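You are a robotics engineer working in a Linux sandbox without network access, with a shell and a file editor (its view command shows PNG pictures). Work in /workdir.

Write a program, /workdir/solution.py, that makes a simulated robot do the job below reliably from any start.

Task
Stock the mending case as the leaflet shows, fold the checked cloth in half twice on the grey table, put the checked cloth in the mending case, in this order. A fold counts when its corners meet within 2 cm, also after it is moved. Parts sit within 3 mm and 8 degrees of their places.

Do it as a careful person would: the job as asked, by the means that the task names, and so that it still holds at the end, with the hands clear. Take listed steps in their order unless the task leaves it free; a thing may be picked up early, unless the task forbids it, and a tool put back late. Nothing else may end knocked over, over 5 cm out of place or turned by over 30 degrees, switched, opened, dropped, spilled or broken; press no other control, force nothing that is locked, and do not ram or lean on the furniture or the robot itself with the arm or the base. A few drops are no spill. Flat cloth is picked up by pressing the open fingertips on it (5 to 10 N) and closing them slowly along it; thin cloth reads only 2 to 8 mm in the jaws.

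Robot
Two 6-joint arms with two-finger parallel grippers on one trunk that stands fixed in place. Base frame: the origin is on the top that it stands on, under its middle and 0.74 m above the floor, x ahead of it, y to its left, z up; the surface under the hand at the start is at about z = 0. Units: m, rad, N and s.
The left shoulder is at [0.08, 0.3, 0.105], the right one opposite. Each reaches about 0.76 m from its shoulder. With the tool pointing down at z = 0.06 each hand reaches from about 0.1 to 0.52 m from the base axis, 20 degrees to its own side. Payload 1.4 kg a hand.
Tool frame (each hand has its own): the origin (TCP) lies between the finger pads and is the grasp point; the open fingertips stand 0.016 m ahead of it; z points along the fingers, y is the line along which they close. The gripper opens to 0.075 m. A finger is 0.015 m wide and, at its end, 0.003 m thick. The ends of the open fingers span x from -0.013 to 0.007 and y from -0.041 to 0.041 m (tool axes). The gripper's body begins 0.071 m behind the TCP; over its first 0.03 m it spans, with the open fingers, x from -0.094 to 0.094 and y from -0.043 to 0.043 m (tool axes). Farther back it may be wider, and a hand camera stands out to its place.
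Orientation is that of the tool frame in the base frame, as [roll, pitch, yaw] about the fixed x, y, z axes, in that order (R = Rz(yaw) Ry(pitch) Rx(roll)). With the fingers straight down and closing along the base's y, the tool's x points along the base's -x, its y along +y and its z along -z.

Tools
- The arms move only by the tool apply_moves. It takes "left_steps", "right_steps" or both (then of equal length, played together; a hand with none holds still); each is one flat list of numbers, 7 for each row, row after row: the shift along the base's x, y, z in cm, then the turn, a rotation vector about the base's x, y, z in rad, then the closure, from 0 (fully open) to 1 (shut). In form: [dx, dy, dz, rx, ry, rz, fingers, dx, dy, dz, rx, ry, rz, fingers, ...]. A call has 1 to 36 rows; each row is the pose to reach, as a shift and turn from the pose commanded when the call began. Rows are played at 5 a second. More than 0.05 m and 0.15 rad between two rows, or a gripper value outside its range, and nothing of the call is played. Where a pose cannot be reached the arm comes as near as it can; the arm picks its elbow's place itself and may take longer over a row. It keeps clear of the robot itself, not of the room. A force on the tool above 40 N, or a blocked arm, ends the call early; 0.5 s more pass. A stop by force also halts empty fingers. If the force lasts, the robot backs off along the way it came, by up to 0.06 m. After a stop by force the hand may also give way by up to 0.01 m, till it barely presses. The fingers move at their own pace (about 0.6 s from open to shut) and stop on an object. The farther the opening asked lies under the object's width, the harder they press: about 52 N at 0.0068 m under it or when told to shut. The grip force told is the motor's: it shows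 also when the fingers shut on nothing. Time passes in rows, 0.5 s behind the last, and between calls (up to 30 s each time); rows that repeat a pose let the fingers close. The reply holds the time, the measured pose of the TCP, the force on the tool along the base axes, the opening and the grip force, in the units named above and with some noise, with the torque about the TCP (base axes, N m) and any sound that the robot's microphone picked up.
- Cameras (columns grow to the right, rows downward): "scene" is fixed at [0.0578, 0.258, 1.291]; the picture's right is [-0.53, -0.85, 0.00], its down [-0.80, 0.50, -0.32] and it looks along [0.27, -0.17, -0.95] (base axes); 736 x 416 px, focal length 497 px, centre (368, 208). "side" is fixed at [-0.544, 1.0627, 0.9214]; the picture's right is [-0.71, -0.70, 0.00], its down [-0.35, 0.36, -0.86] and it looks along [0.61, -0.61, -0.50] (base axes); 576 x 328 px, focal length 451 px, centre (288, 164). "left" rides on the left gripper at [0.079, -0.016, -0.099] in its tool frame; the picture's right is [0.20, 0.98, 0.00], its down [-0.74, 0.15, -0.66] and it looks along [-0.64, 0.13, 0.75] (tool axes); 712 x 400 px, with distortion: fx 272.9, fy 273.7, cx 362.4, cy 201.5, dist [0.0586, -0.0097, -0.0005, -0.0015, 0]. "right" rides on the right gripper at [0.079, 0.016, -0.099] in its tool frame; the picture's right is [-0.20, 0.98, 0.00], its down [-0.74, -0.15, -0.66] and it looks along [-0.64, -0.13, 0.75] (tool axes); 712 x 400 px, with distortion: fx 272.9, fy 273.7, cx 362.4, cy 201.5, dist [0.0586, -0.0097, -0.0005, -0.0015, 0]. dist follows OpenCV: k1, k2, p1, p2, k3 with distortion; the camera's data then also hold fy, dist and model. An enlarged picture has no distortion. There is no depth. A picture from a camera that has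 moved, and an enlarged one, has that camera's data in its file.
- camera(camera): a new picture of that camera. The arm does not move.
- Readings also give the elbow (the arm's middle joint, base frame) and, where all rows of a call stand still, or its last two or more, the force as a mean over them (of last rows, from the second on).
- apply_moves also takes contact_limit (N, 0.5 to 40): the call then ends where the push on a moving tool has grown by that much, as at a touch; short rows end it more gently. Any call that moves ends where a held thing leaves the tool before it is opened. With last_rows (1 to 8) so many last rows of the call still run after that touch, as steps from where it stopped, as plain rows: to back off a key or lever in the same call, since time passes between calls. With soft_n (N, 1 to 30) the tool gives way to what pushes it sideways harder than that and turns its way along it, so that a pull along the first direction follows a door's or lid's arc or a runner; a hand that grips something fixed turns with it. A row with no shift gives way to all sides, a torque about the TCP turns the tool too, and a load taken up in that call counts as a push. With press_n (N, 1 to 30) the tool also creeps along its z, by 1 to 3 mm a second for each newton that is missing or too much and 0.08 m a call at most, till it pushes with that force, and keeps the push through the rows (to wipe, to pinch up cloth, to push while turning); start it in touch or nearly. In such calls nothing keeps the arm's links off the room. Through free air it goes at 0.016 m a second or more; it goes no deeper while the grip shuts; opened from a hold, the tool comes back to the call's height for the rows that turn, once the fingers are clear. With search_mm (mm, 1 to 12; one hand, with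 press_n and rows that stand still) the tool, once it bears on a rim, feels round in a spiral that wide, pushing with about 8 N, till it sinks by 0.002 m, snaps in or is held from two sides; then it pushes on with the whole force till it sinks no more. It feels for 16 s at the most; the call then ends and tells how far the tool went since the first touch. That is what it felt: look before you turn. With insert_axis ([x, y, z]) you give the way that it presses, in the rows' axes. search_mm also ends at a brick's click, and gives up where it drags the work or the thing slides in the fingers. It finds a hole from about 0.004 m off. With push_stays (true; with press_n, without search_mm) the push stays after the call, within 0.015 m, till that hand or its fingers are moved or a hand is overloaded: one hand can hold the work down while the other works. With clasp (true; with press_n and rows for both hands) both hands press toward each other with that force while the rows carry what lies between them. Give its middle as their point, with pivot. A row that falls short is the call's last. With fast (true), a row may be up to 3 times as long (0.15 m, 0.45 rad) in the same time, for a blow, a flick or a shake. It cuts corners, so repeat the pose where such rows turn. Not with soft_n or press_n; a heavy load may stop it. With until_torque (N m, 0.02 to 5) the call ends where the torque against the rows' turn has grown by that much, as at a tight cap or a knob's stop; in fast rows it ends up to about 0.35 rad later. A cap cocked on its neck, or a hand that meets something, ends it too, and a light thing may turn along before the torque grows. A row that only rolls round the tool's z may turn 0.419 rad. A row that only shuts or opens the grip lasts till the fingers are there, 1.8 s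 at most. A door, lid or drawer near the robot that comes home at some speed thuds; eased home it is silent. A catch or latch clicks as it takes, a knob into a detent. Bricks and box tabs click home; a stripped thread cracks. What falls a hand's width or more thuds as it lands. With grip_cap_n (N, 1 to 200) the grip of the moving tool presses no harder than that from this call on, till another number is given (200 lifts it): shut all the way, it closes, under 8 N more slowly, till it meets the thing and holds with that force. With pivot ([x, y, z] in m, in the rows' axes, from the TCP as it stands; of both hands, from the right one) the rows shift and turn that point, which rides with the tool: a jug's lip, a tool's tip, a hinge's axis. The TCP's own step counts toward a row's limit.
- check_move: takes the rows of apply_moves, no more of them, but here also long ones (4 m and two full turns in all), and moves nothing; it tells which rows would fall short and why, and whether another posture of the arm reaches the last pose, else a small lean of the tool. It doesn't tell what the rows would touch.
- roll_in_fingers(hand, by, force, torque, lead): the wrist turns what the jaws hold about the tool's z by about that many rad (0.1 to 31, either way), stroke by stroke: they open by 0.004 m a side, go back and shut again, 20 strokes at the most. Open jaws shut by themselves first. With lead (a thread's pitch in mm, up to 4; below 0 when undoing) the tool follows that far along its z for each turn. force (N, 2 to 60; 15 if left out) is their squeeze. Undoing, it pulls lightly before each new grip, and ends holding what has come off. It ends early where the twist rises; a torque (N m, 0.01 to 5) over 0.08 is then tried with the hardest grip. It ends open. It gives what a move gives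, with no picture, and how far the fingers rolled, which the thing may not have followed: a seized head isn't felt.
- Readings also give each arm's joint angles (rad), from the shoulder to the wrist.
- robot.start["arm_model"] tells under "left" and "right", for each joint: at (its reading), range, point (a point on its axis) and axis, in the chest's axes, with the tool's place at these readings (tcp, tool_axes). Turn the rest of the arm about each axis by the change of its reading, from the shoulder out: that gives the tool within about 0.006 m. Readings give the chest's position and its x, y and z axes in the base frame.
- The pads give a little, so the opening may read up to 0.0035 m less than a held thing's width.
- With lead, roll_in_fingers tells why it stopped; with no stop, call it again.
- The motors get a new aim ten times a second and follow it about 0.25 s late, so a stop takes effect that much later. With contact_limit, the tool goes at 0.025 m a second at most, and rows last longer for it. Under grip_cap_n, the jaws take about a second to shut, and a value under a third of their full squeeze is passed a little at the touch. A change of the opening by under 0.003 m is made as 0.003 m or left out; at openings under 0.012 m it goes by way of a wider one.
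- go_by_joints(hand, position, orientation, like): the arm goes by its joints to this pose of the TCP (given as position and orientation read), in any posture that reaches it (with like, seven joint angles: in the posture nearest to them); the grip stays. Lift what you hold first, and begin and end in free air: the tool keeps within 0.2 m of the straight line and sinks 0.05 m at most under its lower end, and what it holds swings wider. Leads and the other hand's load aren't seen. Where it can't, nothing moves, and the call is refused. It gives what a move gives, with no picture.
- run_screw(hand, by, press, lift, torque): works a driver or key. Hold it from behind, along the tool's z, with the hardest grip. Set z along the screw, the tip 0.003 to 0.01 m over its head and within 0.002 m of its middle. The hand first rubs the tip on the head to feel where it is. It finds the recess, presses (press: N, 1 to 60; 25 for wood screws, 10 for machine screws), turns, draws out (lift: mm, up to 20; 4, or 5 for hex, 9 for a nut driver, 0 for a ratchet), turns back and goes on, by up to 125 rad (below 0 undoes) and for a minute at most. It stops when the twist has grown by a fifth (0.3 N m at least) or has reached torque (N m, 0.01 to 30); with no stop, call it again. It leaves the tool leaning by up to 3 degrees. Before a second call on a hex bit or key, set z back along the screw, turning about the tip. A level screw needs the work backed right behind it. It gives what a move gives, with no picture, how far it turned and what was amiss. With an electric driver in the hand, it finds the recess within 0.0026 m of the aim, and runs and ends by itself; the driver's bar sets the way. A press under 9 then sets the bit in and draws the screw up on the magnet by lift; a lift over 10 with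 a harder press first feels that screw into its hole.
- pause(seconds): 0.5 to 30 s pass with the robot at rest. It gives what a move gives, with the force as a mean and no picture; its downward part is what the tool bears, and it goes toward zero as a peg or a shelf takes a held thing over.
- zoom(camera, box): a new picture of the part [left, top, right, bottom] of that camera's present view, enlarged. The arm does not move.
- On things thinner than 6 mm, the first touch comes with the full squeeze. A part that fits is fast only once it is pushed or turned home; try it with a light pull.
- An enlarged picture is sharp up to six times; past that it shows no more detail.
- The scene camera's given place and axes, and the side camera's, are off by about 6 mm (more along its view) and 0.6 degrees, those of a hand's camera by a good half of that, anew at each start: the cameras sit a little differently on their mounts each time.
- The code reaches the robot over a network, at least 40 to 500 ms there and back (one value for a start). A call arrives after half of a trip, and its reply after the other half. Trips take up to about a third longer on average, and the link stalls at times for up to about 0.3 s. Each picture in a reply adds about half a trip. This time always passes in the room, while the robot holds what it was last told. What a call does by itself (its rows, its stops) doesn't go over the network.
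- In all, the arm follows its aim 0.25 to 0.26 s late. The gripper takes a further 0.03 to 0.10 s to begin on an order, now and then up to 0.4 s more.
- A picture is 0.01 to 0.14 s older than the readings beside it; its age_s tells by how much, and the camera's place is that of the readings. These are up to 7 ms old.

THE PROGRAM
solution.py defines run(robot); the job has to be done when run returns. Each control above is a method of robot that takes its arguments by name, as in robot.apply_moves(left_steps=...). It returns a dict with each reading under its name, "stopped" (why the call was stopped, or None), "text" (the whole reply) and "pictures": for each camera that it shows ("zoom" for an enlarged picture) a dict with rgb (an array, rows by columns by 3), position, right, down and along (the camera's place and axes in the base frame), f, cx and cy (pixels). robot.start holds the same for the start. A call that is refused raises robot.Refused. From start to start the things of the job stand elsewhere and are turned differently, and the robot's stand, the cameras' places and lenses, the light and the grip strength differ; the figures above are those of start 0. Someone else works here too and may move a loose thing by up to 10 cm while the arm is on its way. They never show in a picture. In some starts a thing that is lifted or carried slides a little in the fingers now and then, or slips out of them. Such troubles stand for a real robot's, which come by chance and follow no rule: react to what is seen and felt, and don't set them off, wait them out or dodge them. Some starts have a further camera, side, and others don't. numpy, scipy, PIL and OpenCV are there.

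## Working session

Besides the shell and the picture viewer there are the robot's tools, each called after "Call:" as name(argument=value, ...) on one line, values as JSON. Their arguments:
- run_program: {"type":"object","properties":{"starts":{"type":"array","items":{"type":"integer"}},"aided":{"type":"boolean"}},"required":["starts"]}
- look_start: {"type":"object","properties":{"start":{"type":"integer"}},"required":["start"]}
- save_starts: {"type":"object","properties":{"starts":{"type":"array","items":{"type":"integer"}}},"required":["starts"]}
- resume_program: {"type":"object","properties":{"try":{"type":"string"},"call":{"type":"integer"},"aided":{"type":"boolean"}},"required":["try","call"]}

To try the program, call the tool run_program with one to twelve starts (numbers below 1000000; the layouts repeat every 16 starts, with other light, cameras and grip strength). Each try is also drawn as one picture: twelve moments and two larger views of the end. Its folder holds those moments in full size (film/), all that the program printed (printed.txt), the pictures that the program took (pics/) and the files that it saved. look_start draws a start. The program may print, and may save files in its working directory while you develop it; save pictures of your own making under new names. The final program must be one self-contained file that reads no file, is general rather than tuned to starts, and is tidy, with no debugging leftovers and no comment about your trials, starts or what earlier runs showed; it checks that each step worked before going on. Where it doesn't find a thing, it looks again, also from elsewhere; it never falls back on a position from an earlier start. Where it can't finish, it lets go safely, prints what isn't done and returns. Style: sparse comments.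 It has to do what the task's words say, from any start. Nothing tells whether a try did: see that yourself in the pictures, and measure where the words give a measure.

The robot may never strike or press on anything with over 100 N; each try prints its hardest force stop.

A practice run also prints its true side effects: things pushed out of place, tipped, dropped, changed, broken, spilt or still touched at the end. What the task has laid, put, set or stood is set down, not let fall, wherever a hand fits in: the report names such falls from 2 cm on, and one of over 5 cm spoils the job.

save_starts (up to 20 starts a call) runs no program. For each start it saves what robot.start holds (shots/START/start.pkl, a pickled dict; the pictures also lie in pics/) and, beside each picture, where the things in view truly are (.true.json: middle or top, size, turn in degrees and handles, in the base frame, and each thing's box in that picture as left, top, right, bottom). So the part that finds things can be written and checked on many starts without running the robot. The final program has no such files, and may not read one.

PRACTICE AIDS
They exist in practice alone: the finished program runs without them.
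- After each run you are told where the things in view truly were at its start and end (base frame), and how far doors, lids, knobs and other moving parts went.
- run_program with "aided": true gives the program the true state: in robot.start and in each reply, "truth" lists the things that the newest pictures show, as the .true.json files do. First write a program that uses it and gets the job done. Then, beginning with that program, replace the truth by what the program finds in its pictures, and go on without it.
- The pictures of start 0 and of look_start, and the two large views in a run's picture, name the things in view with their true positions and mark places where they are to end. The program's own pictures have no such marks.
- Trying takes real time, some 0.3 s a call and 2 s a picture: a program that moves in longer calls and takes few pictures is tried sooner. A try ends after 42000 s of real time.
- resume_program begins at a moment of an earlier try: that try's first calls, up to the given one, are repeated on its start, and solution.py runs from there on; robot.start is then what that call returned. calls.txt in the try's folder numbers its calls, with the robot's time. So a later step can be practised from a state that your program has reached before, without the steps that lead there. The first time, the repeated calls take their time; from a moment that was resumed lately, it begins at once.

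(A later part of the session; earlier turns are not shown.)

```bash
cd /workdir && cat > e.py <<'E'
from ed import *
between('6_stock.py','    def sits(self','    def release','''    def sits(self, part, case):
        """Whether the part is seen in its seat, and better there than perched on the seat's mouth."""
        case, seat, mouth = self.see_case(case), self.seat(part.name), self.seat(part.name, True)
        view = self.arm.look(around(part, .008))
        view.frame = self.room.case @ inverse(case) @ view.frame
        seen, perched = (fit_part(view, Part(part.name, foot), .0001, .02) for foot in (seat, mouth))
        dev('SEATED', seen, (seen.foot - seat) * 1000)  #D
        if perched.merit > seen.merit and norm(perched.foot - mouth) < .2 * norm(mouth - seat):
            return False
        return seen.merit > .4 and norm(seen.foot - seat) < .0017 and seen.axis[2] > np.cos(.1)

''')
E
python3 e.py; cat > t82.py <<'E'
from devlib import *
import re
for run in ['161_start13']+[f'142_start{i}' for i in range(32,44)]:
    out=[]
    names=[re.search(r'SEATED ([a-z ]+)\[\s*(.*?)\]',l) for l in open(f'runs/{run}/log.txt') if 'SEATED' in l]
    V=[v for v in runviews(run) if v['who'][-1]=='sits']
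    for v,m in zip(V,names):
        name=m[1]
        if name in THREADS and name!='teal': continue
        view=load(v); x,y,top,bot=SEATS[name]; seat,mouth=apply(v['case'],np.array([[x,y,bot],[x,y,top]]))
        a,b=(fit_part(view,Part(name,f),.0001,.02) for f in (seat,mouth))
        out.append(f"{name[:4]} {a.merit:.2f}/{b.merit:.2f} {norm(b.foot-mouth-(a.foot-seat))/norm(mouth-seat):.2f}")
    print(run,*out,sep=' | ')
E
python3 t82.py; python3 f13.py 161 v; python3 f11.py 161
```

```text
161_start13 | pin  0.76/0.62 0.20 | tape 0.57/0.47 0.08 | thim 1.00/0.31 0.09 | need 0.54/0.47 0.09 | teal 0.94/0.37 0.10
142_start32 | pin  0.84/0.64 0.05 | tape 0.62/0.51 0.18 | thim 0.83/0.57 0.16 | need 0.74/0.40 0.03 | teal 0.90/0.36 0.05
142_start33 | pin  0.72/0.36 0.18 | tape 0.41/0.34 0.17 | thim 0.98/0.21 0.04 | need 0.80/0.49 0.03 | teal 0.93/0.21 0.04
142_start34 | pin  0.80/0.54 0.24 | tape 0.59/0.33 0.06 | thim 0.88/0.29 0.06 | need 0.80/0.53 0.06 | teal 0.87/0.42 0.07
142_start35 | pin  0.66/0.38 0.26 | tape 0.66/0.41 0.14 | thim 0.88/0.31 0.22 | need 0.64/0.61 0.05 | teal 0.86/0.17 0.03
142_start36 | pin  0.80/0.52 0.10 | tape 0.62/0.36 0.12 | thim 0.93/0.36 0.07 | need 0.63/0.55 0.00 | teal 0.90/0.31 0.03
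142_start37 | pin  0.78/0.47 0.21 | tape 0.64/0.50 0.13 | thim 0.93/0.26 0.07 | need 0.82/0.51 0.01 | teal 0.92/0.22 0.05
142_start38 | pin  0.77/0.62 0.14 | tape 0.59/0.46 0.09 | thim 0.45/0.40 0.08 | need 0.78/0.55 0.00 | teal 0.92/0.31 0.03
142_start39 | pin  0.73/0.47 0.29 | tape 0.51/0.39 0.06 | thim 0.76/0.29 0.19 | need 0.74/0.55 0.05 | teal 0.88/0.31 0.04
142_start40 | pin  0.79/0.57 0.21 | tape 0.57/0.46 0.52 | thim 0.90/0.50 0.11 | need 0.71/0.57 0.02 | teal 0.93/0.32 0.06
142_start41 | pin  0.61/0.41 0.29 | tape 0.53/0.43 0.16 | thim 0.83/0.33 0.23 | need 0.76/0.62 0.03 | teal 0.93/0.20 0.03
142_start42 | pin  0.72/0.53 0.15 | tape 0.54/0.51 0.10 | thim 0.83/0.26 0.13 | need 0.79/0.53 0.06 | teal 0.90/0.22 0.02
142_start43 | pin  0.77/0.66 0.12 | tape 0.61/0.39 0.13 | thim 0.90/0.40 0.06 | need 0.76/0.51 0.01 | teal 0.89/0.47 0.02
161_start0 no fold
161_start13 no fold
161_start2 no fold
161_start29 no fold
161_start9 no fold
161/157 2,7,13 2,-2,10 -4,2,0 M15 | 6,4,14 4,-2,12 -4,4,0 M17 |
161/173 -6,2,8 -4,-2,8 -3,-1,0 M12 | 0,0,11 -4,0,9 -4,2,0 M11 |
161/189 4,6,13 -3,4,11 -2,-4,0 M17 | 5,6,12 -2,6,10 -3,-2,0 M15 |
161/45 8,-2,16 -10,0,8 -8,0,0 M22 | 12,-9,16 -8,1,9 -8,2,0 M27 |
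161/6 -2,-2,9 0,-6,8 -4,0,0 M10 | 1,-4,11 -1,-8,10 -4,2,0 M13 |
161/77 0,-4,10 -4,-4,8 -4,1,0 M12 | 0,0,10 -6,0,10 -6,2,0 M15 |
161/93 -2,0,12 -4,-2,10 -2,-4,0 M13 | 4,-6,14 -4,-2,10 -2,-1,0 M15 |
7 mean [ 0.6  1.3 11.4] [-3.3 -1.7  9.1] [-3.9 -0.6  0.1] sd [4.5 3.9 2.7] [3.8 2.6 1.2] [1.8 2.  0.2] M 10 12 12 13 15 17 22
7 mean [ 4.1 -1.1 12.5] [-2.9 -0.6  9.9] [-4.4  1.2  0.2] sd [4.  5.2 1.9] [3.4 3.8 1. ] [1.7 1.7 0.2] M 11 13 15 15 15 17 27
soft fail 0.21, with shift (-2, -1) 0.19
161/93 dp 32,21 in 32,35 tip -18,1 g 2.7 2.7 sz 12,15 L 16 > -2,0,12 -4,-2,10 M 13
161/173 dp 33,21 in 31,32 tip -17,1 g 2.9 2.2 sz 10,17 L 18 > -6,2,8 -4,-2,8 M 12
161/45 dp 33,20 in 33,35 tip -20,5 g 2.9 1.9 sz 13,11 L 18 > 8,-2,16 -10,0,8 M 22
161/189 dp 33,21 in 31,35 tip -14,4 g 3.0 2.2 sz 12,12 L 21 > 4,6,13 -3,4,11 M 17
161/6 dp 33,19 in 30,33 tip -18,3 g 2.2 2.0 sz 13,11 L 24 > -2,-2,9 0,-6,8 M 10
161/157 dp 34,20 in 30,29 tip -18,2 g 2.9 2.6 sz 10,19 L 28 > 2,7,13 2,-2,10 M 15
161/77 dp 35,20 in 26,28 tip -18,3 g 2.6 2.9 sz 13,21 L 16 > 0,-4,10 -4,-4,8 M 12
```

```bash
cd /workdir && W=110 ./lg 161_start13 'in case' | awk '$1>411 && $1<552' | awk '{print $1,$5}' | tr '\n' ' '; python3 - <<'E'
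import subprocess
from devlib import *
V=[v for v in runviews('161_start13') if v['who'][-1]=='see_case' and 405<v['n']<552]
ns=[v['n'] for v in V]; print(ns)
subprocess.run(['python3','t80.py','161_start13']+[str(ns[i]) for i in (0,1,len(ns)//4,len(ns)//2,3*len(ns)//4,-1)])
E
```

```text
436 teal[0.3 439 teal[-1. 443 teal[0.3 446 teal[0.5 474 orange[-0.1 477 orange[-0.2 481 orange[-0.2 484 orange[0.2 511 pink[-0.8 514 pink[-1.7 518 pink[2.3 522 pink[-0.1 525 pink[-0.1 [410, 436, 439, 443, 446, 451, 474, 477, 481, 484, 489, 511, 514, 518, 522, 525, 530]
```

View /workdir/v/a.png

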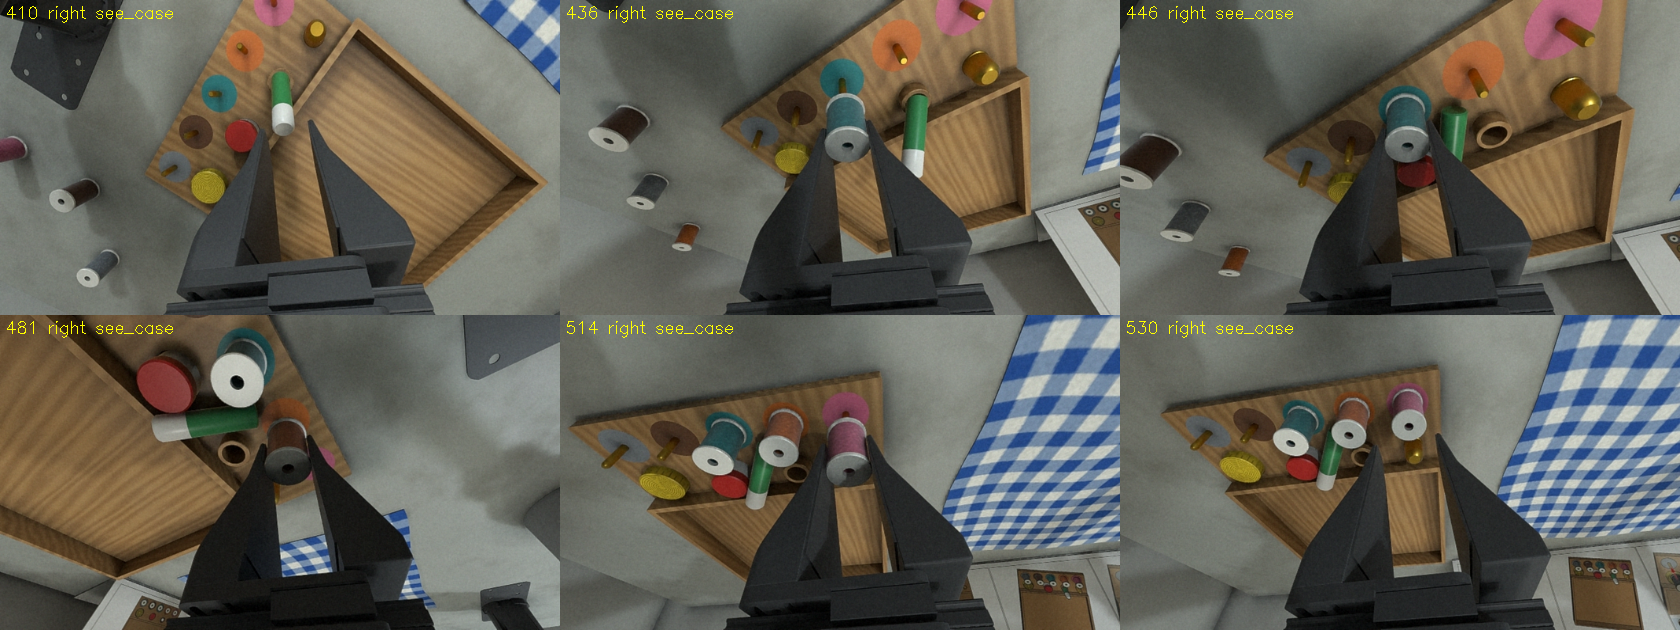

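```bash
cd /workdir && python3 - <<'E'
s=open('t82.py').read()
i=s.index("        a,b=("); j=s.index("    print(run")
s=s[:i]+'''        a=fit_part(view,Part(name,seat),.0001,.02)
        g=best_guess(view,name,a.foot+grid(span(.002,.001),span(.002,.001),np.arange(0,top-bot+.001,.001)),a.axis)
        out.append(f"{name[:4]} {a.merit:.2f} h{(g.foot-a.foot)[2]*1000:.0f} {g.merit:.2f} c{colour_merit(view,a.shape,a.foot[None],a.axis[None])[0]:.2f}")
'''+s[j:]
open('t82.py','w').write(s)
E
python3 t82.py
```

```text
161_start13 | pin  0.76 h0 0.34 c0.20 | tape 0.57 h0 0.73 c0.51 | thim 1.00 h2 0.22 c0.01 | need 0.54 h0 0.26 c0.21 | teal 0.94 h0 0.86 c0.95
142_start32 | pin  0.84 h6 0.32 c0.05 | tape 0.62 h1 0.57 c0.36 | thim 0.83 h1 0.20 c0.06 | need 0.74 h0 0.31 c0.22 | teal 0.90 h0 0.80 c0.85
142_start33 | pin  0.72 h4 0.44 c0.22 | tape 0.41 h1 0.55 c0.39 | thim 0.98 h0 0.26 c0.02 | need 0.80 h0 0.46 c0.40 | teal 0.93 h0 0.86 c0.97
142_start34 | pin  0.80 h0 0.24 c0.05 | tape 0.59 h1 0.42 c0.08 | thim 0.88 h2 0.23 c0.05 | need 0.80 h0 0.49 c0.49 | teal 0.87 h0 0.79 c0.86
142_start35 | pin  0.66 h1 0.25 c0.10 | tape 0.66 h0 0.51 c0.27 | thim 0.88 h1 0.26 c0.05 | need 0.64 h0 0.43 c0.50 | teal 0.86 h0 0.84 c0.92
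142_start36 | pin  0.80 h2 0.34 c0.03 | tape 0.62 h2 0.35 c0.07 | thim 0.93 h1 0.25 c0.03 | need 0.63 h0 0.47 c0.46 | teal 0.90 h0 0.81 c0.91
142_start37 | pin  0.78 h4 0.39 c0.13 | tape 0.64 h1 0.66 c0.40 | thim 0.93 h1 0.25 c0.01 | need 0.82 h0 0.41 c0.32 | teal 0.92 h0 0.88 c0.93
142_start38 | pin  0.77 h3 0.30 c0.20 | tape 0.59 h5 0.50 c0.46 | thim 0.45 h10 0.19 c0.05 | need 0.78 h0 0.41 c0.32 | teal 0.92 h0 0.88 c0.98
142_start39 | pin  0.73 h0 0.34 c0.21 | tape 0.51 h0 0.46 c0.20 | thim 0.76 h2 0.25 c0.10 | need 0.74 h1 0.48 c0.50 | teal 0.88 h0 0.79 c0.92
142_start40 | pin  0.79 h0 0.38 c0.26 | tape 0.57 h0 0.73 c0.98 | thim 0.90 h0 0.21 c0.07 | need 0.71 h0 0.41 c0.36 | teal 0.93 h0 0.88 c0.96
142_start41 | pin  0.61 h0 0.44 c0.40 | tape 0.53 h0 0.76 c0.53 | thim 0.83 h4 0.25 c0.06 | need 0.76 h0 0.43 c0.43 | teal 0.93 h0 0.90 c1.00
142_start42 | pin  0.72 h4 0.38 c0.17 | tape 0.54 h0 0.76 c0.53 | thim 0.83 h1 0.24 c0.03 | need 0.79 h0 0.45 c0.31 | teal 0.90 h0 0.88 c0.96
142_start43 | pin  0.77 h4 0.33 c0.07 | tape 0.61 h3 0.31 c0.03 | thim 0.90 h1 0.22 c0.01 | need 0.76 h0 0.46 c0.42 | teal 0.89 h0 0.74 c0.80
```

```bash
cd /workdir && cat > e.py <<'E'
from ed import *
between('6_stock.py','    def sits(self','    def release','''    def sits(self, part, case):
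        case, seat = self.see_case(case), self.seat(part.name)
        view = self.arm.look(around(part, .008))
        view.frame = self.room.case @ inverse(case) @ view.frame
        seen = fit_part(view, Part(part.name, seat), .0001, .02)
        dev('SEATED', seen, (seen.foot - seat) * 1000)  #D
        return seen.merit > .4 and norm(seen.foot - seat) < .0017 and seen.axis[2] > np.cos(.1)

''')
E
python3 e.py
cat > f14.py <<'E'
"""f14.py REGEX : fold 2 release stages"""
import sys,re,glob,numpy as np
def stages(f):
    L=[l.split() for l in open(f) if ' now ' in l]
    P=[(l[3],np.array([[float(x) for x in w.split(',')] for w in l[4:] if ',' in w])) for l in L]
    lows=[i for i,p in enumerate(P) if p[0]=='low']
    if not lows: return
    P=P[lows[0]:lows[0]+6]
    if [p[0] for p in P]!=['low','down','wide','open','open','open']: return
    held=[l for l in open(f) if re.search(r' held .*r0:',l)]
    h={k:np.array(list(map(float,v.split(',')))) for k,v in re.findall(r'r(\d):(\S+)',held[-1])} if held else {}
    return np.array([p[1] for p in P]),h
if __name__=='__main__':
  rows=[]
  for f in sorted(glob.glob('runs/*/log.txt')):
    if not re.match(sys.argv[1],f[5:]): continue
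    s=stages(f)
    if not s or len(s[1])<2: continue
    P,h=s; B=P[:,1:3].mean(1); R=P-B[:,None]
    M=np.linalg.norm(P[-1,:4,None]-P[-1,:4],axis=-1).max()
    g=lambda v:','.join('%d'%round(x) for x in v)
    rows.append((R[5,0,0],f"{f[5:8]}/{f.split('start')[1][:-8]:3} s {16-h['0'][2]:.0f},{16-h['3'][2]:.0f} tip {R[1,5,0]:.0f} open {g(R[3,0,[0,2]])} {g(R[3,3,[0,2]])} tow {(B[4]-B[3])[0]:.0f} > {g(R[4,0,[0,2]])} {g(R[4,3,[0,2]])} tow {g((B[5]-B[4])[:2])} > {g(R[5,0])} {g(R[5,3])} M{M:.0f}"))
  for r in sorted(rows): print(r[1])
E
python3 f14.py '15[3-9]|16'
```

```text
Traceback (most recent call last):
  File "/workdir/f14.py", line 17, in <module>
    s=stages(f)
  File "/workdir/f14.py", line 5, in stages
    P=[(l[3],np.array([[float(x) for x in w.split(',')] for w in l[4:] if ',' in w])) for l in L]
                        ~~~~~^^^
ValueError: could not convert string to float: '[0.0'
```

```bash
cd /workdir && sed -i "s/if ' now ' in l\]/if l.split()[2:3]==['now']]/" f14.py && python3 f14.py '15[3-9]|16'
```

```text
153/109 s 14,24 tip 27 open 5,22 -2,16 tow 16 > -10,13 -4,13 tow 4,7 > -12,6,12 -4,0,13 M24
157/141 s 20,2 tip 16 open 4,24 7,14 tow 14 > -8,16 -4,6 tow 3,7 > -10,15,16 -6,19,8 M25
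157/109 s 18,30 tip 16 open -2,14 -6,12 tow 10 > -6,12 -6,10 tow 1,10 > -8,4,10 -6,-2,10 M15
155/29  s 13,29 tip 21 open -2,12 -7,18 tow 18 > -8,10 -8,14 tow 4,7 > -8,10,10 -8,3,14 M18
154/77  s 13,31 tip 31 open -5,6 -11,6 tow 12 > -4,7 -10,7 tow 6,8 > -7,0,7 -10,-5,7 M16
157/125 s 12,16 tip 19 open 6,26 3,24 tow 17 > -6,16 -12,10 tow 4,10 > -7,6,12 -15,-1,8 M22
161/173 s 12,30 tip 18 open 5,12 -4,12 tow 15 > -4,8 -4,8 tow 2,6 > -6,2,8 -4,-2,8 M12
154/45  s 13,28 tip 28 open 2,14 -6,16 tow 14 > -3,6 -7,8 tow 4,6 > -4,8,8 -8,0,8 M14
155/61  s 13,29 tip 20 open 3,12 -5,14 tow 16 > -4,10 -6,12 tow 5,8 > -4,8,12 -5,4,10 M15
153/125 s 21,26 tip 30 open 2,9 -6,8 tow 14 > -1,10 -7,8 tow 6,8 > -3,-4,9 -6,2,6 M11
154/29  s 13,30 tip 22 open 2,14 -2,12 tow 16 > -2,10 -2,8 tow 2,8 > -3,-1,10 -2,-4,6 M14
160/109 s 16,29 tip 20 open 4,14 -1,14 tow 12 > -3,10 -2,12 tow 5,8 > -3,6,10 -2,2,10 M13
153/93  s 12,28 tip 18 open 6,12 -2,14 tow 12 > -1,10 -1,10 tow 2,5 > -2,4,8 -2,0,10 M11
159/189 s 15,31 tip 16 open 4,18 -4,18 tow 14 > 0,14 -6,12 tow 4,6 > -2,2,12 -6,0,10 M13
160/0   s 19,25 tip 26 open 11,14 2,9 tow 12 > -2,9 0,7 tow 5,6 > -2,6,9 0,2,7 M12
161/6   s 19,28 tip 24 open 4,14 0,15 tow 15 > -2,10 0,8 tow 4,6 > -2,-2,9 0,-6,8 M11
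161/93  s 17,28 tip 16 open 2,13 -3,16 tow 14 > 0,12 -4,12 tow 2,6 > -2,0,12 -4,-2,10 M13
153/29  s 18,26 tip 18 open 4,14 0,14 tow 13 > 2,12 0,10 tow 3,8 > -2,2,12 0,-2,10 M13
154/109 s 21,31 tip 18 open 3,12 -4,14 tow 20 > 0,10 -4,12 tow 6,7 > -2,8,10 -4,0,12 M13
154/9   s 21,29 tip 18 open 2,11 -4,12 tow 12 > 0,8 -4,7 tow 4,8 > -2,-3,8 -4,-7,7 M12
156/6   s 12,29 tip 26 open 6,13 2,15 tow 14 > 0,9 2,11 tow 6,8 > -2,2,8 2,-2,9 M11
159/0   s 17,29 tip 16 open 0,10 2,6 tow 12 > 0,8 3,7 tow 2,3 > -2,-1,8 4,-17,8 M21
157/13  s 18,29 tip 20 open 2,10 -6,14 tow 19 > -2,8 -7,10 tow 5,5 > -1,9,9 -7,0,12 M15
160/9   s 15,26 tip 18 open 4,12 0,18 tow 14 > 1,9 -2,11 tow 4,7 > -1,2,11 -1,-2,11 M13
153/77  s 9,25 tip 30 open 10,15 10,19 tow 13 > 2,12 10,16 tow 3,6 > 0,6,10 8,4,14 M18
154/2   s 21,25 tip 20 open 2,11 0,16 tow 18 > 0,8 0,12 tow 9,6 > 0,16,8 0,6,12 M18
155/9   s 13,29 tip 20 open 5,10 -5,14 tow 12 > 2,13 -4,12 tow 5,7 > 0,0,12 -6,-1,10 M14
156/93  s 12,29 tip 18 open 3,12 -5,16 tow 14 > 0,12 -6,12 tow 3,7 > 0,6,12 -4,2,12 M15
158/9   s 14,31 tip 15 open 4,12 -6,12 tow 16 > 0,9 -6,9 tow 6,9 > 0,-1,9 -6,-3,8 M13
161/77  s 18,29 tip 16 open 4,14 -4,14 tow 13 > 0,12 -5,9 tow 6,9 > 0,-4,10 -4,-4,8 M12
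154/125 s 13,14 tip 21 open 8,19 0,17 tow 14 > 4,18 -3,15 tow 6,8 > 0,1,13 -6,-2,9 M14
154/61  s 11,27 tip 34 open 8,14 -14,6 tow 16 > 3,10 -15,8 tow 6,8 > 0,1,10 -16,9,7 M21
157/45  s 14,28 tip 18 open 5,12 -1,18 tow 14 > 2,10 -2,13 tow 5,7 > 0,3,10 -2,0,11 M14
160/141 s 18,27 tip 16 open 3,14 -1,14 tow 15 > 2,12 -1,12 tow 4,7 > 0,0,12 -2,0,10 M13
153/13  s 11,27 tip 18 open 2,10 -4,12 tow 15 > 2,10 -6,8 tow 4,6 > 1,2,10 -5,2,8 M11
153/45  s 12,19 tip 30 open 4,10 -2,16 tow 13 > 2,8 -4,14 tow 3,6 > 2,9,8 -6,4,12 M14
155/173 s 13,29 tip 20 open 6,12 -2,16 tow 17 > 4,14 -4,12 tow 7,8 > 2,4,12 -4,1,12 M14
153/0   s 11,20 tip 36 open 4,8 -2,5 tow 11 > 4,7 -4,6 tow 4,4 > 2,-6,7 -3,-2,5 M12
155/141 s 14,29 tip 20 open 8,16 0,14 tow 14 > 3,14 0,12 tow 5,8 > 2,2,12 -1,1,10 M12
158/29  s 20,28 tip 14 open 4,16 2,12 tow 14 > 3,12 1,8 tow 4,7 > 2,-3,10 0,-6,8 M12
161/157 s 14,27 tip 28 open 18,21 2,15 tow 13 > 2,12 2,12 tow 2,4 > 2,7,13 2,-2,10 M16
156/29  s 20,25 tip 20 open 5,16 1,15 tow 15 > 4,12 0,11 tow 2,6 > 3,-3,11 0,-3,9 M13
157/2   s 14,26 tip 16 open 6,12 -2,12 tow 12 > 4,10 -1,10 tow 4,10 > 4,2,10 -2,-3,8 M12
159/173 s 14,28 tip 19 open 7,15 0,16 tow 15 > 5,13 0,13 tow 6,8 > 4,0,13 0,-2,11 M14
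156/0   s 12,22 tip 20 open 6,12 2,16 tow 11 > 4,8 2,14 tow 4,4 > 4,0,10 1,-4,12 M13
156/9   s 16,26 tip 24 open 10,16 2,17 tow 12 > 6,12 2,14 tow 0,2 > 4,-3,12 1,-5,11 M16
158/157 s 13,29 tip 20 open 12,13 2,13 tow 10 > 5,10 1,12 tow 2,9 > 4,6,10 2,1,10 M13
160/61  s 12,26 tip 23 open 6,12 -2,11 tow 16 > 6,11 -2,10 tow 5,8 > 4,2,10 -1,6,8 M12
161/189 s 21,30 tip 21 open 7,15 -1,16 tow 17 > 6,14 -2,13 tow 5,6 > 4,6,13 -3,4,11 M17
153/9   s 14,32 tip 22 open 8,20 -6,20 tow 14 > 5,10 -8,8 tow 4,7 > 4,4,12 -8,1,10 M14
155/13  s 12,27 tip 23 open 11,12 0,13 tow 13 > 7,14 -1,12 tow 4,8 > 4,3,12 -2,2,10 M14
159/13  s 18,23 tip 16 open 10,16 2,14 tow 10 > 7,14 1,12 tow 0,10 > 4,0,12 2,-1,10 M14
160/13  s 11,28 tip 23 open 8,14 -8,8 tow 16 > 7,12 -8,8 tow 4,6 > 4,1,12 -8,2,6 M14
160/173 s 13,9 tip 22 open 10,24 2,20 tow 13 > 6,17 -4,16 tow 6,9 > 4,-2,14 -6,0,10 M16
157/61  s 15,26 tip 22 open 8,14 -2,11 tow 12 > 7,13 -2,7 tow 6,6 > 6,-6,12 -2,-3,6 M16
156/189 s 13,27 tip 19 open 12,16 2,15 tow 16 > 8,16 1,14 tow 4,8 > 6,6,14 1,4,12 M19
158/77  s 15,29 tip 20 open 8,12 -2,17 tow 10 > 8,10 -3,10 tow 2,4 > 6,-5,10 -3,-3,10 M15
159/2   s 20,28 tip 20 open 8,12 -1,16 tow 6 > 7,12 -1,14 tow 4,11 > 6,4,12 -1,1,12 M15
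155/45  s 10,23 tip 15 open 11,12 2,16 tow 12 > 10,10 2,12 tow 4,8 > 6,0,10 0,1,10 M13
158/45  s 12,26 tip 26 open 10,14 2,14 tow 10 > 6,11 0,12 tow 4,10 > 6,0,12 0,0,11 M17
154/6   s 13,20 tip 18 open 14,14 4,19 tow 10 > 12,13 4,18 tow 4,10 > 7,3,12 3,-1,15 M16
160/125 s 12,23 tip 18 open 12,12 6,16 tow 15 > 10,10 6,14 tow 2,6 > 7,3,10 6,-3,12 M15
153/61  s 23,27 tip 32 open 20,31 18,31 tow 14 > 8,11 -27,3 tow 2,12 > 8,-7,11 -26,3,2 M36
160/2   s 14,27 tip 22 open 10,17 4,12 tow 17 > 10,17 4,12 tow 6,6 > 8,-2,11 6,-4,10 M17
153/6   s 12,29 tip 24 open 10,13 2,16 tow 10 > 9,12 2,12 tow 5,7 > 8,0,10 1,-4,10 M15
155/2   s 16,28 tip 24 open 10,12 2,12 tow 16 > 9,13 1,12 tow 8,8 > 8,3,11 1,1,9 M15
156/77  s 18,27 tip 18 open 11,13 0,13 tow 10 > 10,13 0,11 tow 2,4 > 8,-8,11 1,-4,9 M19
157/6   s 17,28 tip 23 open 9,12 -7,12 tow 10 > 10,10 -7,8 tow 7,6 > 8,4,10 -6,0,8 M16
155/0   s 17,26 tip 24 open 10,10 2,10 tow 14 > 10,10 2,10 tow 6,7 > 8,0,10 2,-2,8 M13
156/2   s 19,27 tip 21 open 9,15 3,14 tow 14 > 8,13 2,13 tow 5,4 > 8,-2,12 4,-2,10 M17
161/45  s 19,17 tip 18 open 10,21 -6,17 tow 14 > 10,20 -6,15 tow 4,6 > 8,-2,16 -10,0,8 M23
160/157 s 14,17 tip 20 open 14,16 1,22 tow 14 > 12,13 -3,17 tow 4,6 > 9,2,12 -6,-1,13 M20
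154/0   s 16,27 tip 22 open 11,16 3,14 tow 15 > 10,12 3,12 tow 4,7 > 10,-2,12 4,-6,10 M18
158/61  s 14,28 tip 20 open 14,15 2,17 tow 14 > 10,13 0,14 tow 6,8 > 10,1,12 1,-2,12 M18
158/2   s 8,25 tip 24 open 18,12 -4,24 tow 12 > 13,10 -9,12 tow 4,7 > 10,5,10 -10,2,12 M20
156/157 s 14,25 tip 20 open 12,14 4,15 tow 11 > 12,13 4,13 tow 4,9 > 12,-2,14 4,-2,12 M21
154/13  s 18,28 tip 21 open 16,12 -8,18 tow 13 > 16,10 -8,8 tow 7,7 > 14,8,12 -10,4,8 M24
155/6   s 21,27 tip 25 open 15,11 7,11 tow 14 > 16,10 6,9 tow 6,7 > 15,-2,10 7,-2,8 M21
160/6   s 20,24 tip 25 open 18,29 20,28 tow 14 > 12,6 -30,1 tow 3,9 > 16,10,6 -30,-2,0 M48
156/13  s 9,22 tip 25 open 23,12 10,16 tow 15 > 18,13 8,16 tow 5,11 > 16,6,14 8,4,15 M25
160/189 s 10,25 tip 27 open 21,13 8,17 tow 14 > 19,12 8,15 tow 4,6 > 18,4,12 8,-2,14 M24
158/6   s 18,27 tip 32 open 23,11 19,16 tow 10 > 20,9 18,14 tow 5,10 > 22,5,9 18,-4,12 M31
158/13  s 13,23 tip 33 open 28,12 16,14 tow 12 > 27,12 16,12 tow 6,11 > 25,3,14 16,1,12 M31
158/173 s 8,8 tip 38 open 33,17 25,37 tow 15 > 28,11 -7,9 tow 6,10 > 28,-2,11 -6,12,11 M37
```

```bash
cd /workdir && cat f13.py; ./lg 161_start45 'cloth|slide' | tail -9 | cut -c1-170;  ./lg 161_start77 'cloth|slide' | tail -9 | cut -c1-170
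```

```text
"""f13.py REGEX [v]: corner offsets after fold 2 and at the end, and the best common shift"""
import sys,os,re,numpy as np
R=[];N=[]
def last(t):
    m=re.findall(r'@\S+ 3:(\S+) 2:(\S+) 1:(\S+) \| max (\d+)',re.findall(r'cloth .*max.*',t)[-1])
    if not m or not m[-1][0]: return None
    d=np.array([[0,0,0]]+[[float(x) for x in w.split(',')] for w in m[-1][:3]]); return d-d[2:].mean(0)
M=lambda d:np.linalg.norm(d[...,:,None,:]-d[...,None,:,:],axis=-1).max((-1,-2))
for r in sorted(os.listdir('runs')):
    if not re.match(sys.argv[1],r) or not os.path.exists(f'runs/{r}/log.txt'): continue
    t=open(f'runs/{r}/log.txt').read()
    if 'STATE fold2' not in t: print(r,'no fold'); continue
    a=last(t[:t.index('STATE fold2')]); b=last(t) if 'overhang' in t else None
    if a is None or M(a)>33: print(r,'gross'); continue
    R.append([a,a*np.nan if b is None else b[:,[1,0,2]]*[-1,1,1]]); N.append(r)
R=np.array(R); np.set_printoptions(precision=1,suppress=True)
if len(sys.argv)>2:
  for n,r in zip(N,R): print(n.replace('_start','/'),*[' '.join(','.join('%d'%x for x in c) for c in d[:3].round())+' M%d |'%M(d) for d in r if not np.isnan(d).any()])
for k in (0,1):
    A=R[~np.isnan(R[:,k,0,0]),k]
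    if len(A): print(len(A),'mean',*A.mean(0)[:3],'sd',*A.std(0)[:3],'M',*np.sort(M(A)).astype(int))
def loss(s):
    B=R.copy(); B[:,:,:2,:2]+=s; m=np.nanmax(M(B),1); return (1/(1+np.exp((20-m)/1.5))).mean()
S=[(x,y) for x in range(-8,9) for y in range(-8,9)]; s=min(S,key=loss); print('soft fail %.2f, with shift'%loss((0,0)),s,'%.2f'%loss(s))
226 375s cloth shut | @277,48 3:3,25,-4 2:2,22,-13 1:0,7,-13 | max 25 0.031 0.27
228 378s cloth lifted | @279,47 3:2,24,-6 2:2,21,-14 1:0,7,-14 | max 25 0.041 0.27
231 388s cloth laid | @369,-189 3:12,16,-2 2:11,16,-8 1:4,4,-18 | max 21 0.042 0.26
237 397s cloth sheet [414. -292.] 1.33 [179. 178.] 0.91 | @369,-189 3:12,16,-2 2:11,16,-8 1:4,4,-18 | max 21 0.042 0.27
241 405s TIGHT r ['persist', 'stow', 'slide', 'carry'] 10 [0.36 -0.27 0.02] own 109 range 0.41
242 407s TIGHT r ['run', 'persist', 'stow', 'slide'] -4 [0.37 -0.27 0. ] own 93 range 0.55
243 410s TIGHT r ['persist', 'stow', 'slide', 'carry'] 6 [0.33 -0.29 0.01] own 85 range 0.41
244 412s slide [0.382 -0.2994 0. ] 0.245 right [0.36 -0.27 0.33 -0.29] expect sheet [387. -298.] 1.53 [179. 178.] 0.91
247 416s cloth sheet [386. -295.] 1.51 [181. 177.] 0.92 | @320,-203 3:10,20,-7 2:11,20,-16 1:7,4,-16 | max 27 0.031 0.28
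221 351s cloth shut | @285,48 3:-1,7,-1 2:4,7,-11 1:1,-3,-11 | max 14 0.025 0.27
223 354s cloth lifted | @292,46 3:-2,7,-1 2:2,7,-11 1:-1,-3,-11 | max 14 0.052 0.25
226 365s cloth laid | @364,-194 3:-1,6,-1 2:2,5,-11 1:-7,-4,-11 | max 15 0.033 0.25
232 373s cloth sheet [421. -291.] 1.27 [170. 175.] 0.91 | @364,-194 3:-1,6,0 2:2,5,-11 1:-7,-5,-11 | max 16 0.033 0.26
236 381s TIGHT r ['persist', 'stow', 'slide', 'carry'] 10 [0.4 -0.24 0.02] own 117 range 0.35
237 383s TIGHT r ['run', 'persist', 'stow', 'slide'] -4 [0.41 -0.24 0. ] own 107 range 0.5
238 386s TIGHT r ['persist', 'stow', 'slide', 'carry'] 6 [0.37 -0.25 0.01] own 96 range 0.37
239 388s slide [0.396 -0.2879 0. ] 0.3017 right [0.4 -0.24 0.36 -0.25] expect sheet [400. -288.] 1.52 [170. 175.] 0.91
242 392s cloth sheet [402. -287.] 1.56 [170. 174.] 0.94 | @320,-209 3:-1,5,-1 2:2,5,-10 1:-3,-6,-11 | max 15 0.029 0.28
```

```bash
cd /workdir && ls && grep -n "HALF" src/7_cloth.py | head -20 && wc src/*.py
```

```text
build.py
bx.py
cg
cg2
cl.py
cs
devlib.py
dims.py
e.py
ed.py
el.py
f10.py
f11.py
f12.py
f13.py
f14.py
f2.py
f3.py
f4.py
f5.py
f6.py
f7.py
f8.py
f9.py
g1
h1
lc
lf
lg
ln
lp.py
ls2
mkvar.py
mock.py
mont.py
old
ov.py
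p2.py
pics
plot.py
pm.py
rb.py
rigs
runs
shots
sm.py
solution.py
src
start0
sv.py
t.py
t1.py
t10.py
t11.py
t12.py
t13.py
t14.py
t15.py
t16.py
t17.py
t18.py
t19.py
t2.py
t20.py
t21.py
t22.py
t23.py
t24.py
t25.py
t26.py
t27.py
t28.py
t29.py
t3.py
t30.py
t31.py
t32.py
t33.py
t34.py
t4.py
t40.py
t41.py
t42.py
t43.py
t44.py
t45.py
t46.py
t5.py
t6.py
t60.py
t61.py
t62.py
t63.py
t64.py
t65.py
t66.py
t67.py
t68.py
t69.py
t7.py
t70.py
t71.py
t72.py
t73.py
t74.py
t75.py
t76.py
t77.py
t78.py
t79.py
t8.py
t80.py
t81.py
t82.py
t9.py
tt.py
v
wv.py
wv2.py
wv3.py
wz.py
x
66:    along_x, along_y = span(TABLE_HALF[0], step), span(TABLE_HALF[1], step)
289:    TILT, HALF, LANDING = .35, .163, -.027
331:            guess = self.corners[right] - self.HALF * self.onward + .005 * Z
   203    867   6669 src/1_geometry.py
   295   1686  13779 src/2_vision.py
   137    713   6577 src/3_room.py
   248   1515  12117 src/4_parts.py
   493   2695  24963 src/5_robot.py
   415   2366  21691 src/6_stock.py
   622   3702  32438 src/7_cloth.py
    22     83    813 src/8_run.py
   108    928   7735 src/dev_hooks.py
  2543  14555 126782 total
```

```bash
cd /workdir && sed -i 's/TILT, HALF, LANDING = .35, .163, -.027/TILT, HALF, LANDING = .35, .161, -.027/' src/7_cloth.py && python3 build.py final && wc solution.py && python3 -c "import ast;ast.parse(open('solution.py').read())" && head -30 solution.py && cat build.py
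```

```text
2366 lines
  2366  13207 114650 solution.py
"""Stock the mending case, fold the checked cloth twice and lay it in the case."""
from contextlib import suppress
from functools import cached_property, partial
from itertools import product

import cv2
import numpy as np
from scipy.optimize import least_squares, linear_sum_assignment
from scipy.spatial.transform import Rotation, Slerp

PI = np.pi
X, Y, Z = np.eye(3)


class Trouble(Exception):
    """A step did not work."""


class Stopped(Trouble):
    """The robot broke off a move."""


# A pose or a search that has no solution shows as a ValueError or an IndexError.
SETBACKS = Trouble, ValueError, IndexError


# ---------------------------------------------------------------- geometry

def norm(v):
    return np.linalg.norm(v, axis=-1)
"""build.py final | build.py [main.py [state.pkl]]"""
import glob,sys,re,base64,zlib
src=''.join(open(f).read() for f in sorted(glob.glob('/workdir/src/[0-9]*.py')))
if sys.argv[1:]==['final']:
    src=''.join(l for l in src.splitlines(True) if not l.rstrip().endswith('#D'))
else:
    src+=open('/workdir/src/dev_hooks.py').read()
    for f in sys.argv[1:]:
        if f.endswith('.pkl'): src+=f"\nimport base64,zlib\nSTATE=zlib.decompress(base64.b64decode({base64.b64encode(zlib.compress(open(f,'rb').read()))!r}))\n"
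        else: src+='\n'+open(f).read()
compile(src,'solution.py','exec')
open('/workdir/solution.py','w').write(src); print(src.count('\n'),'lines')
```

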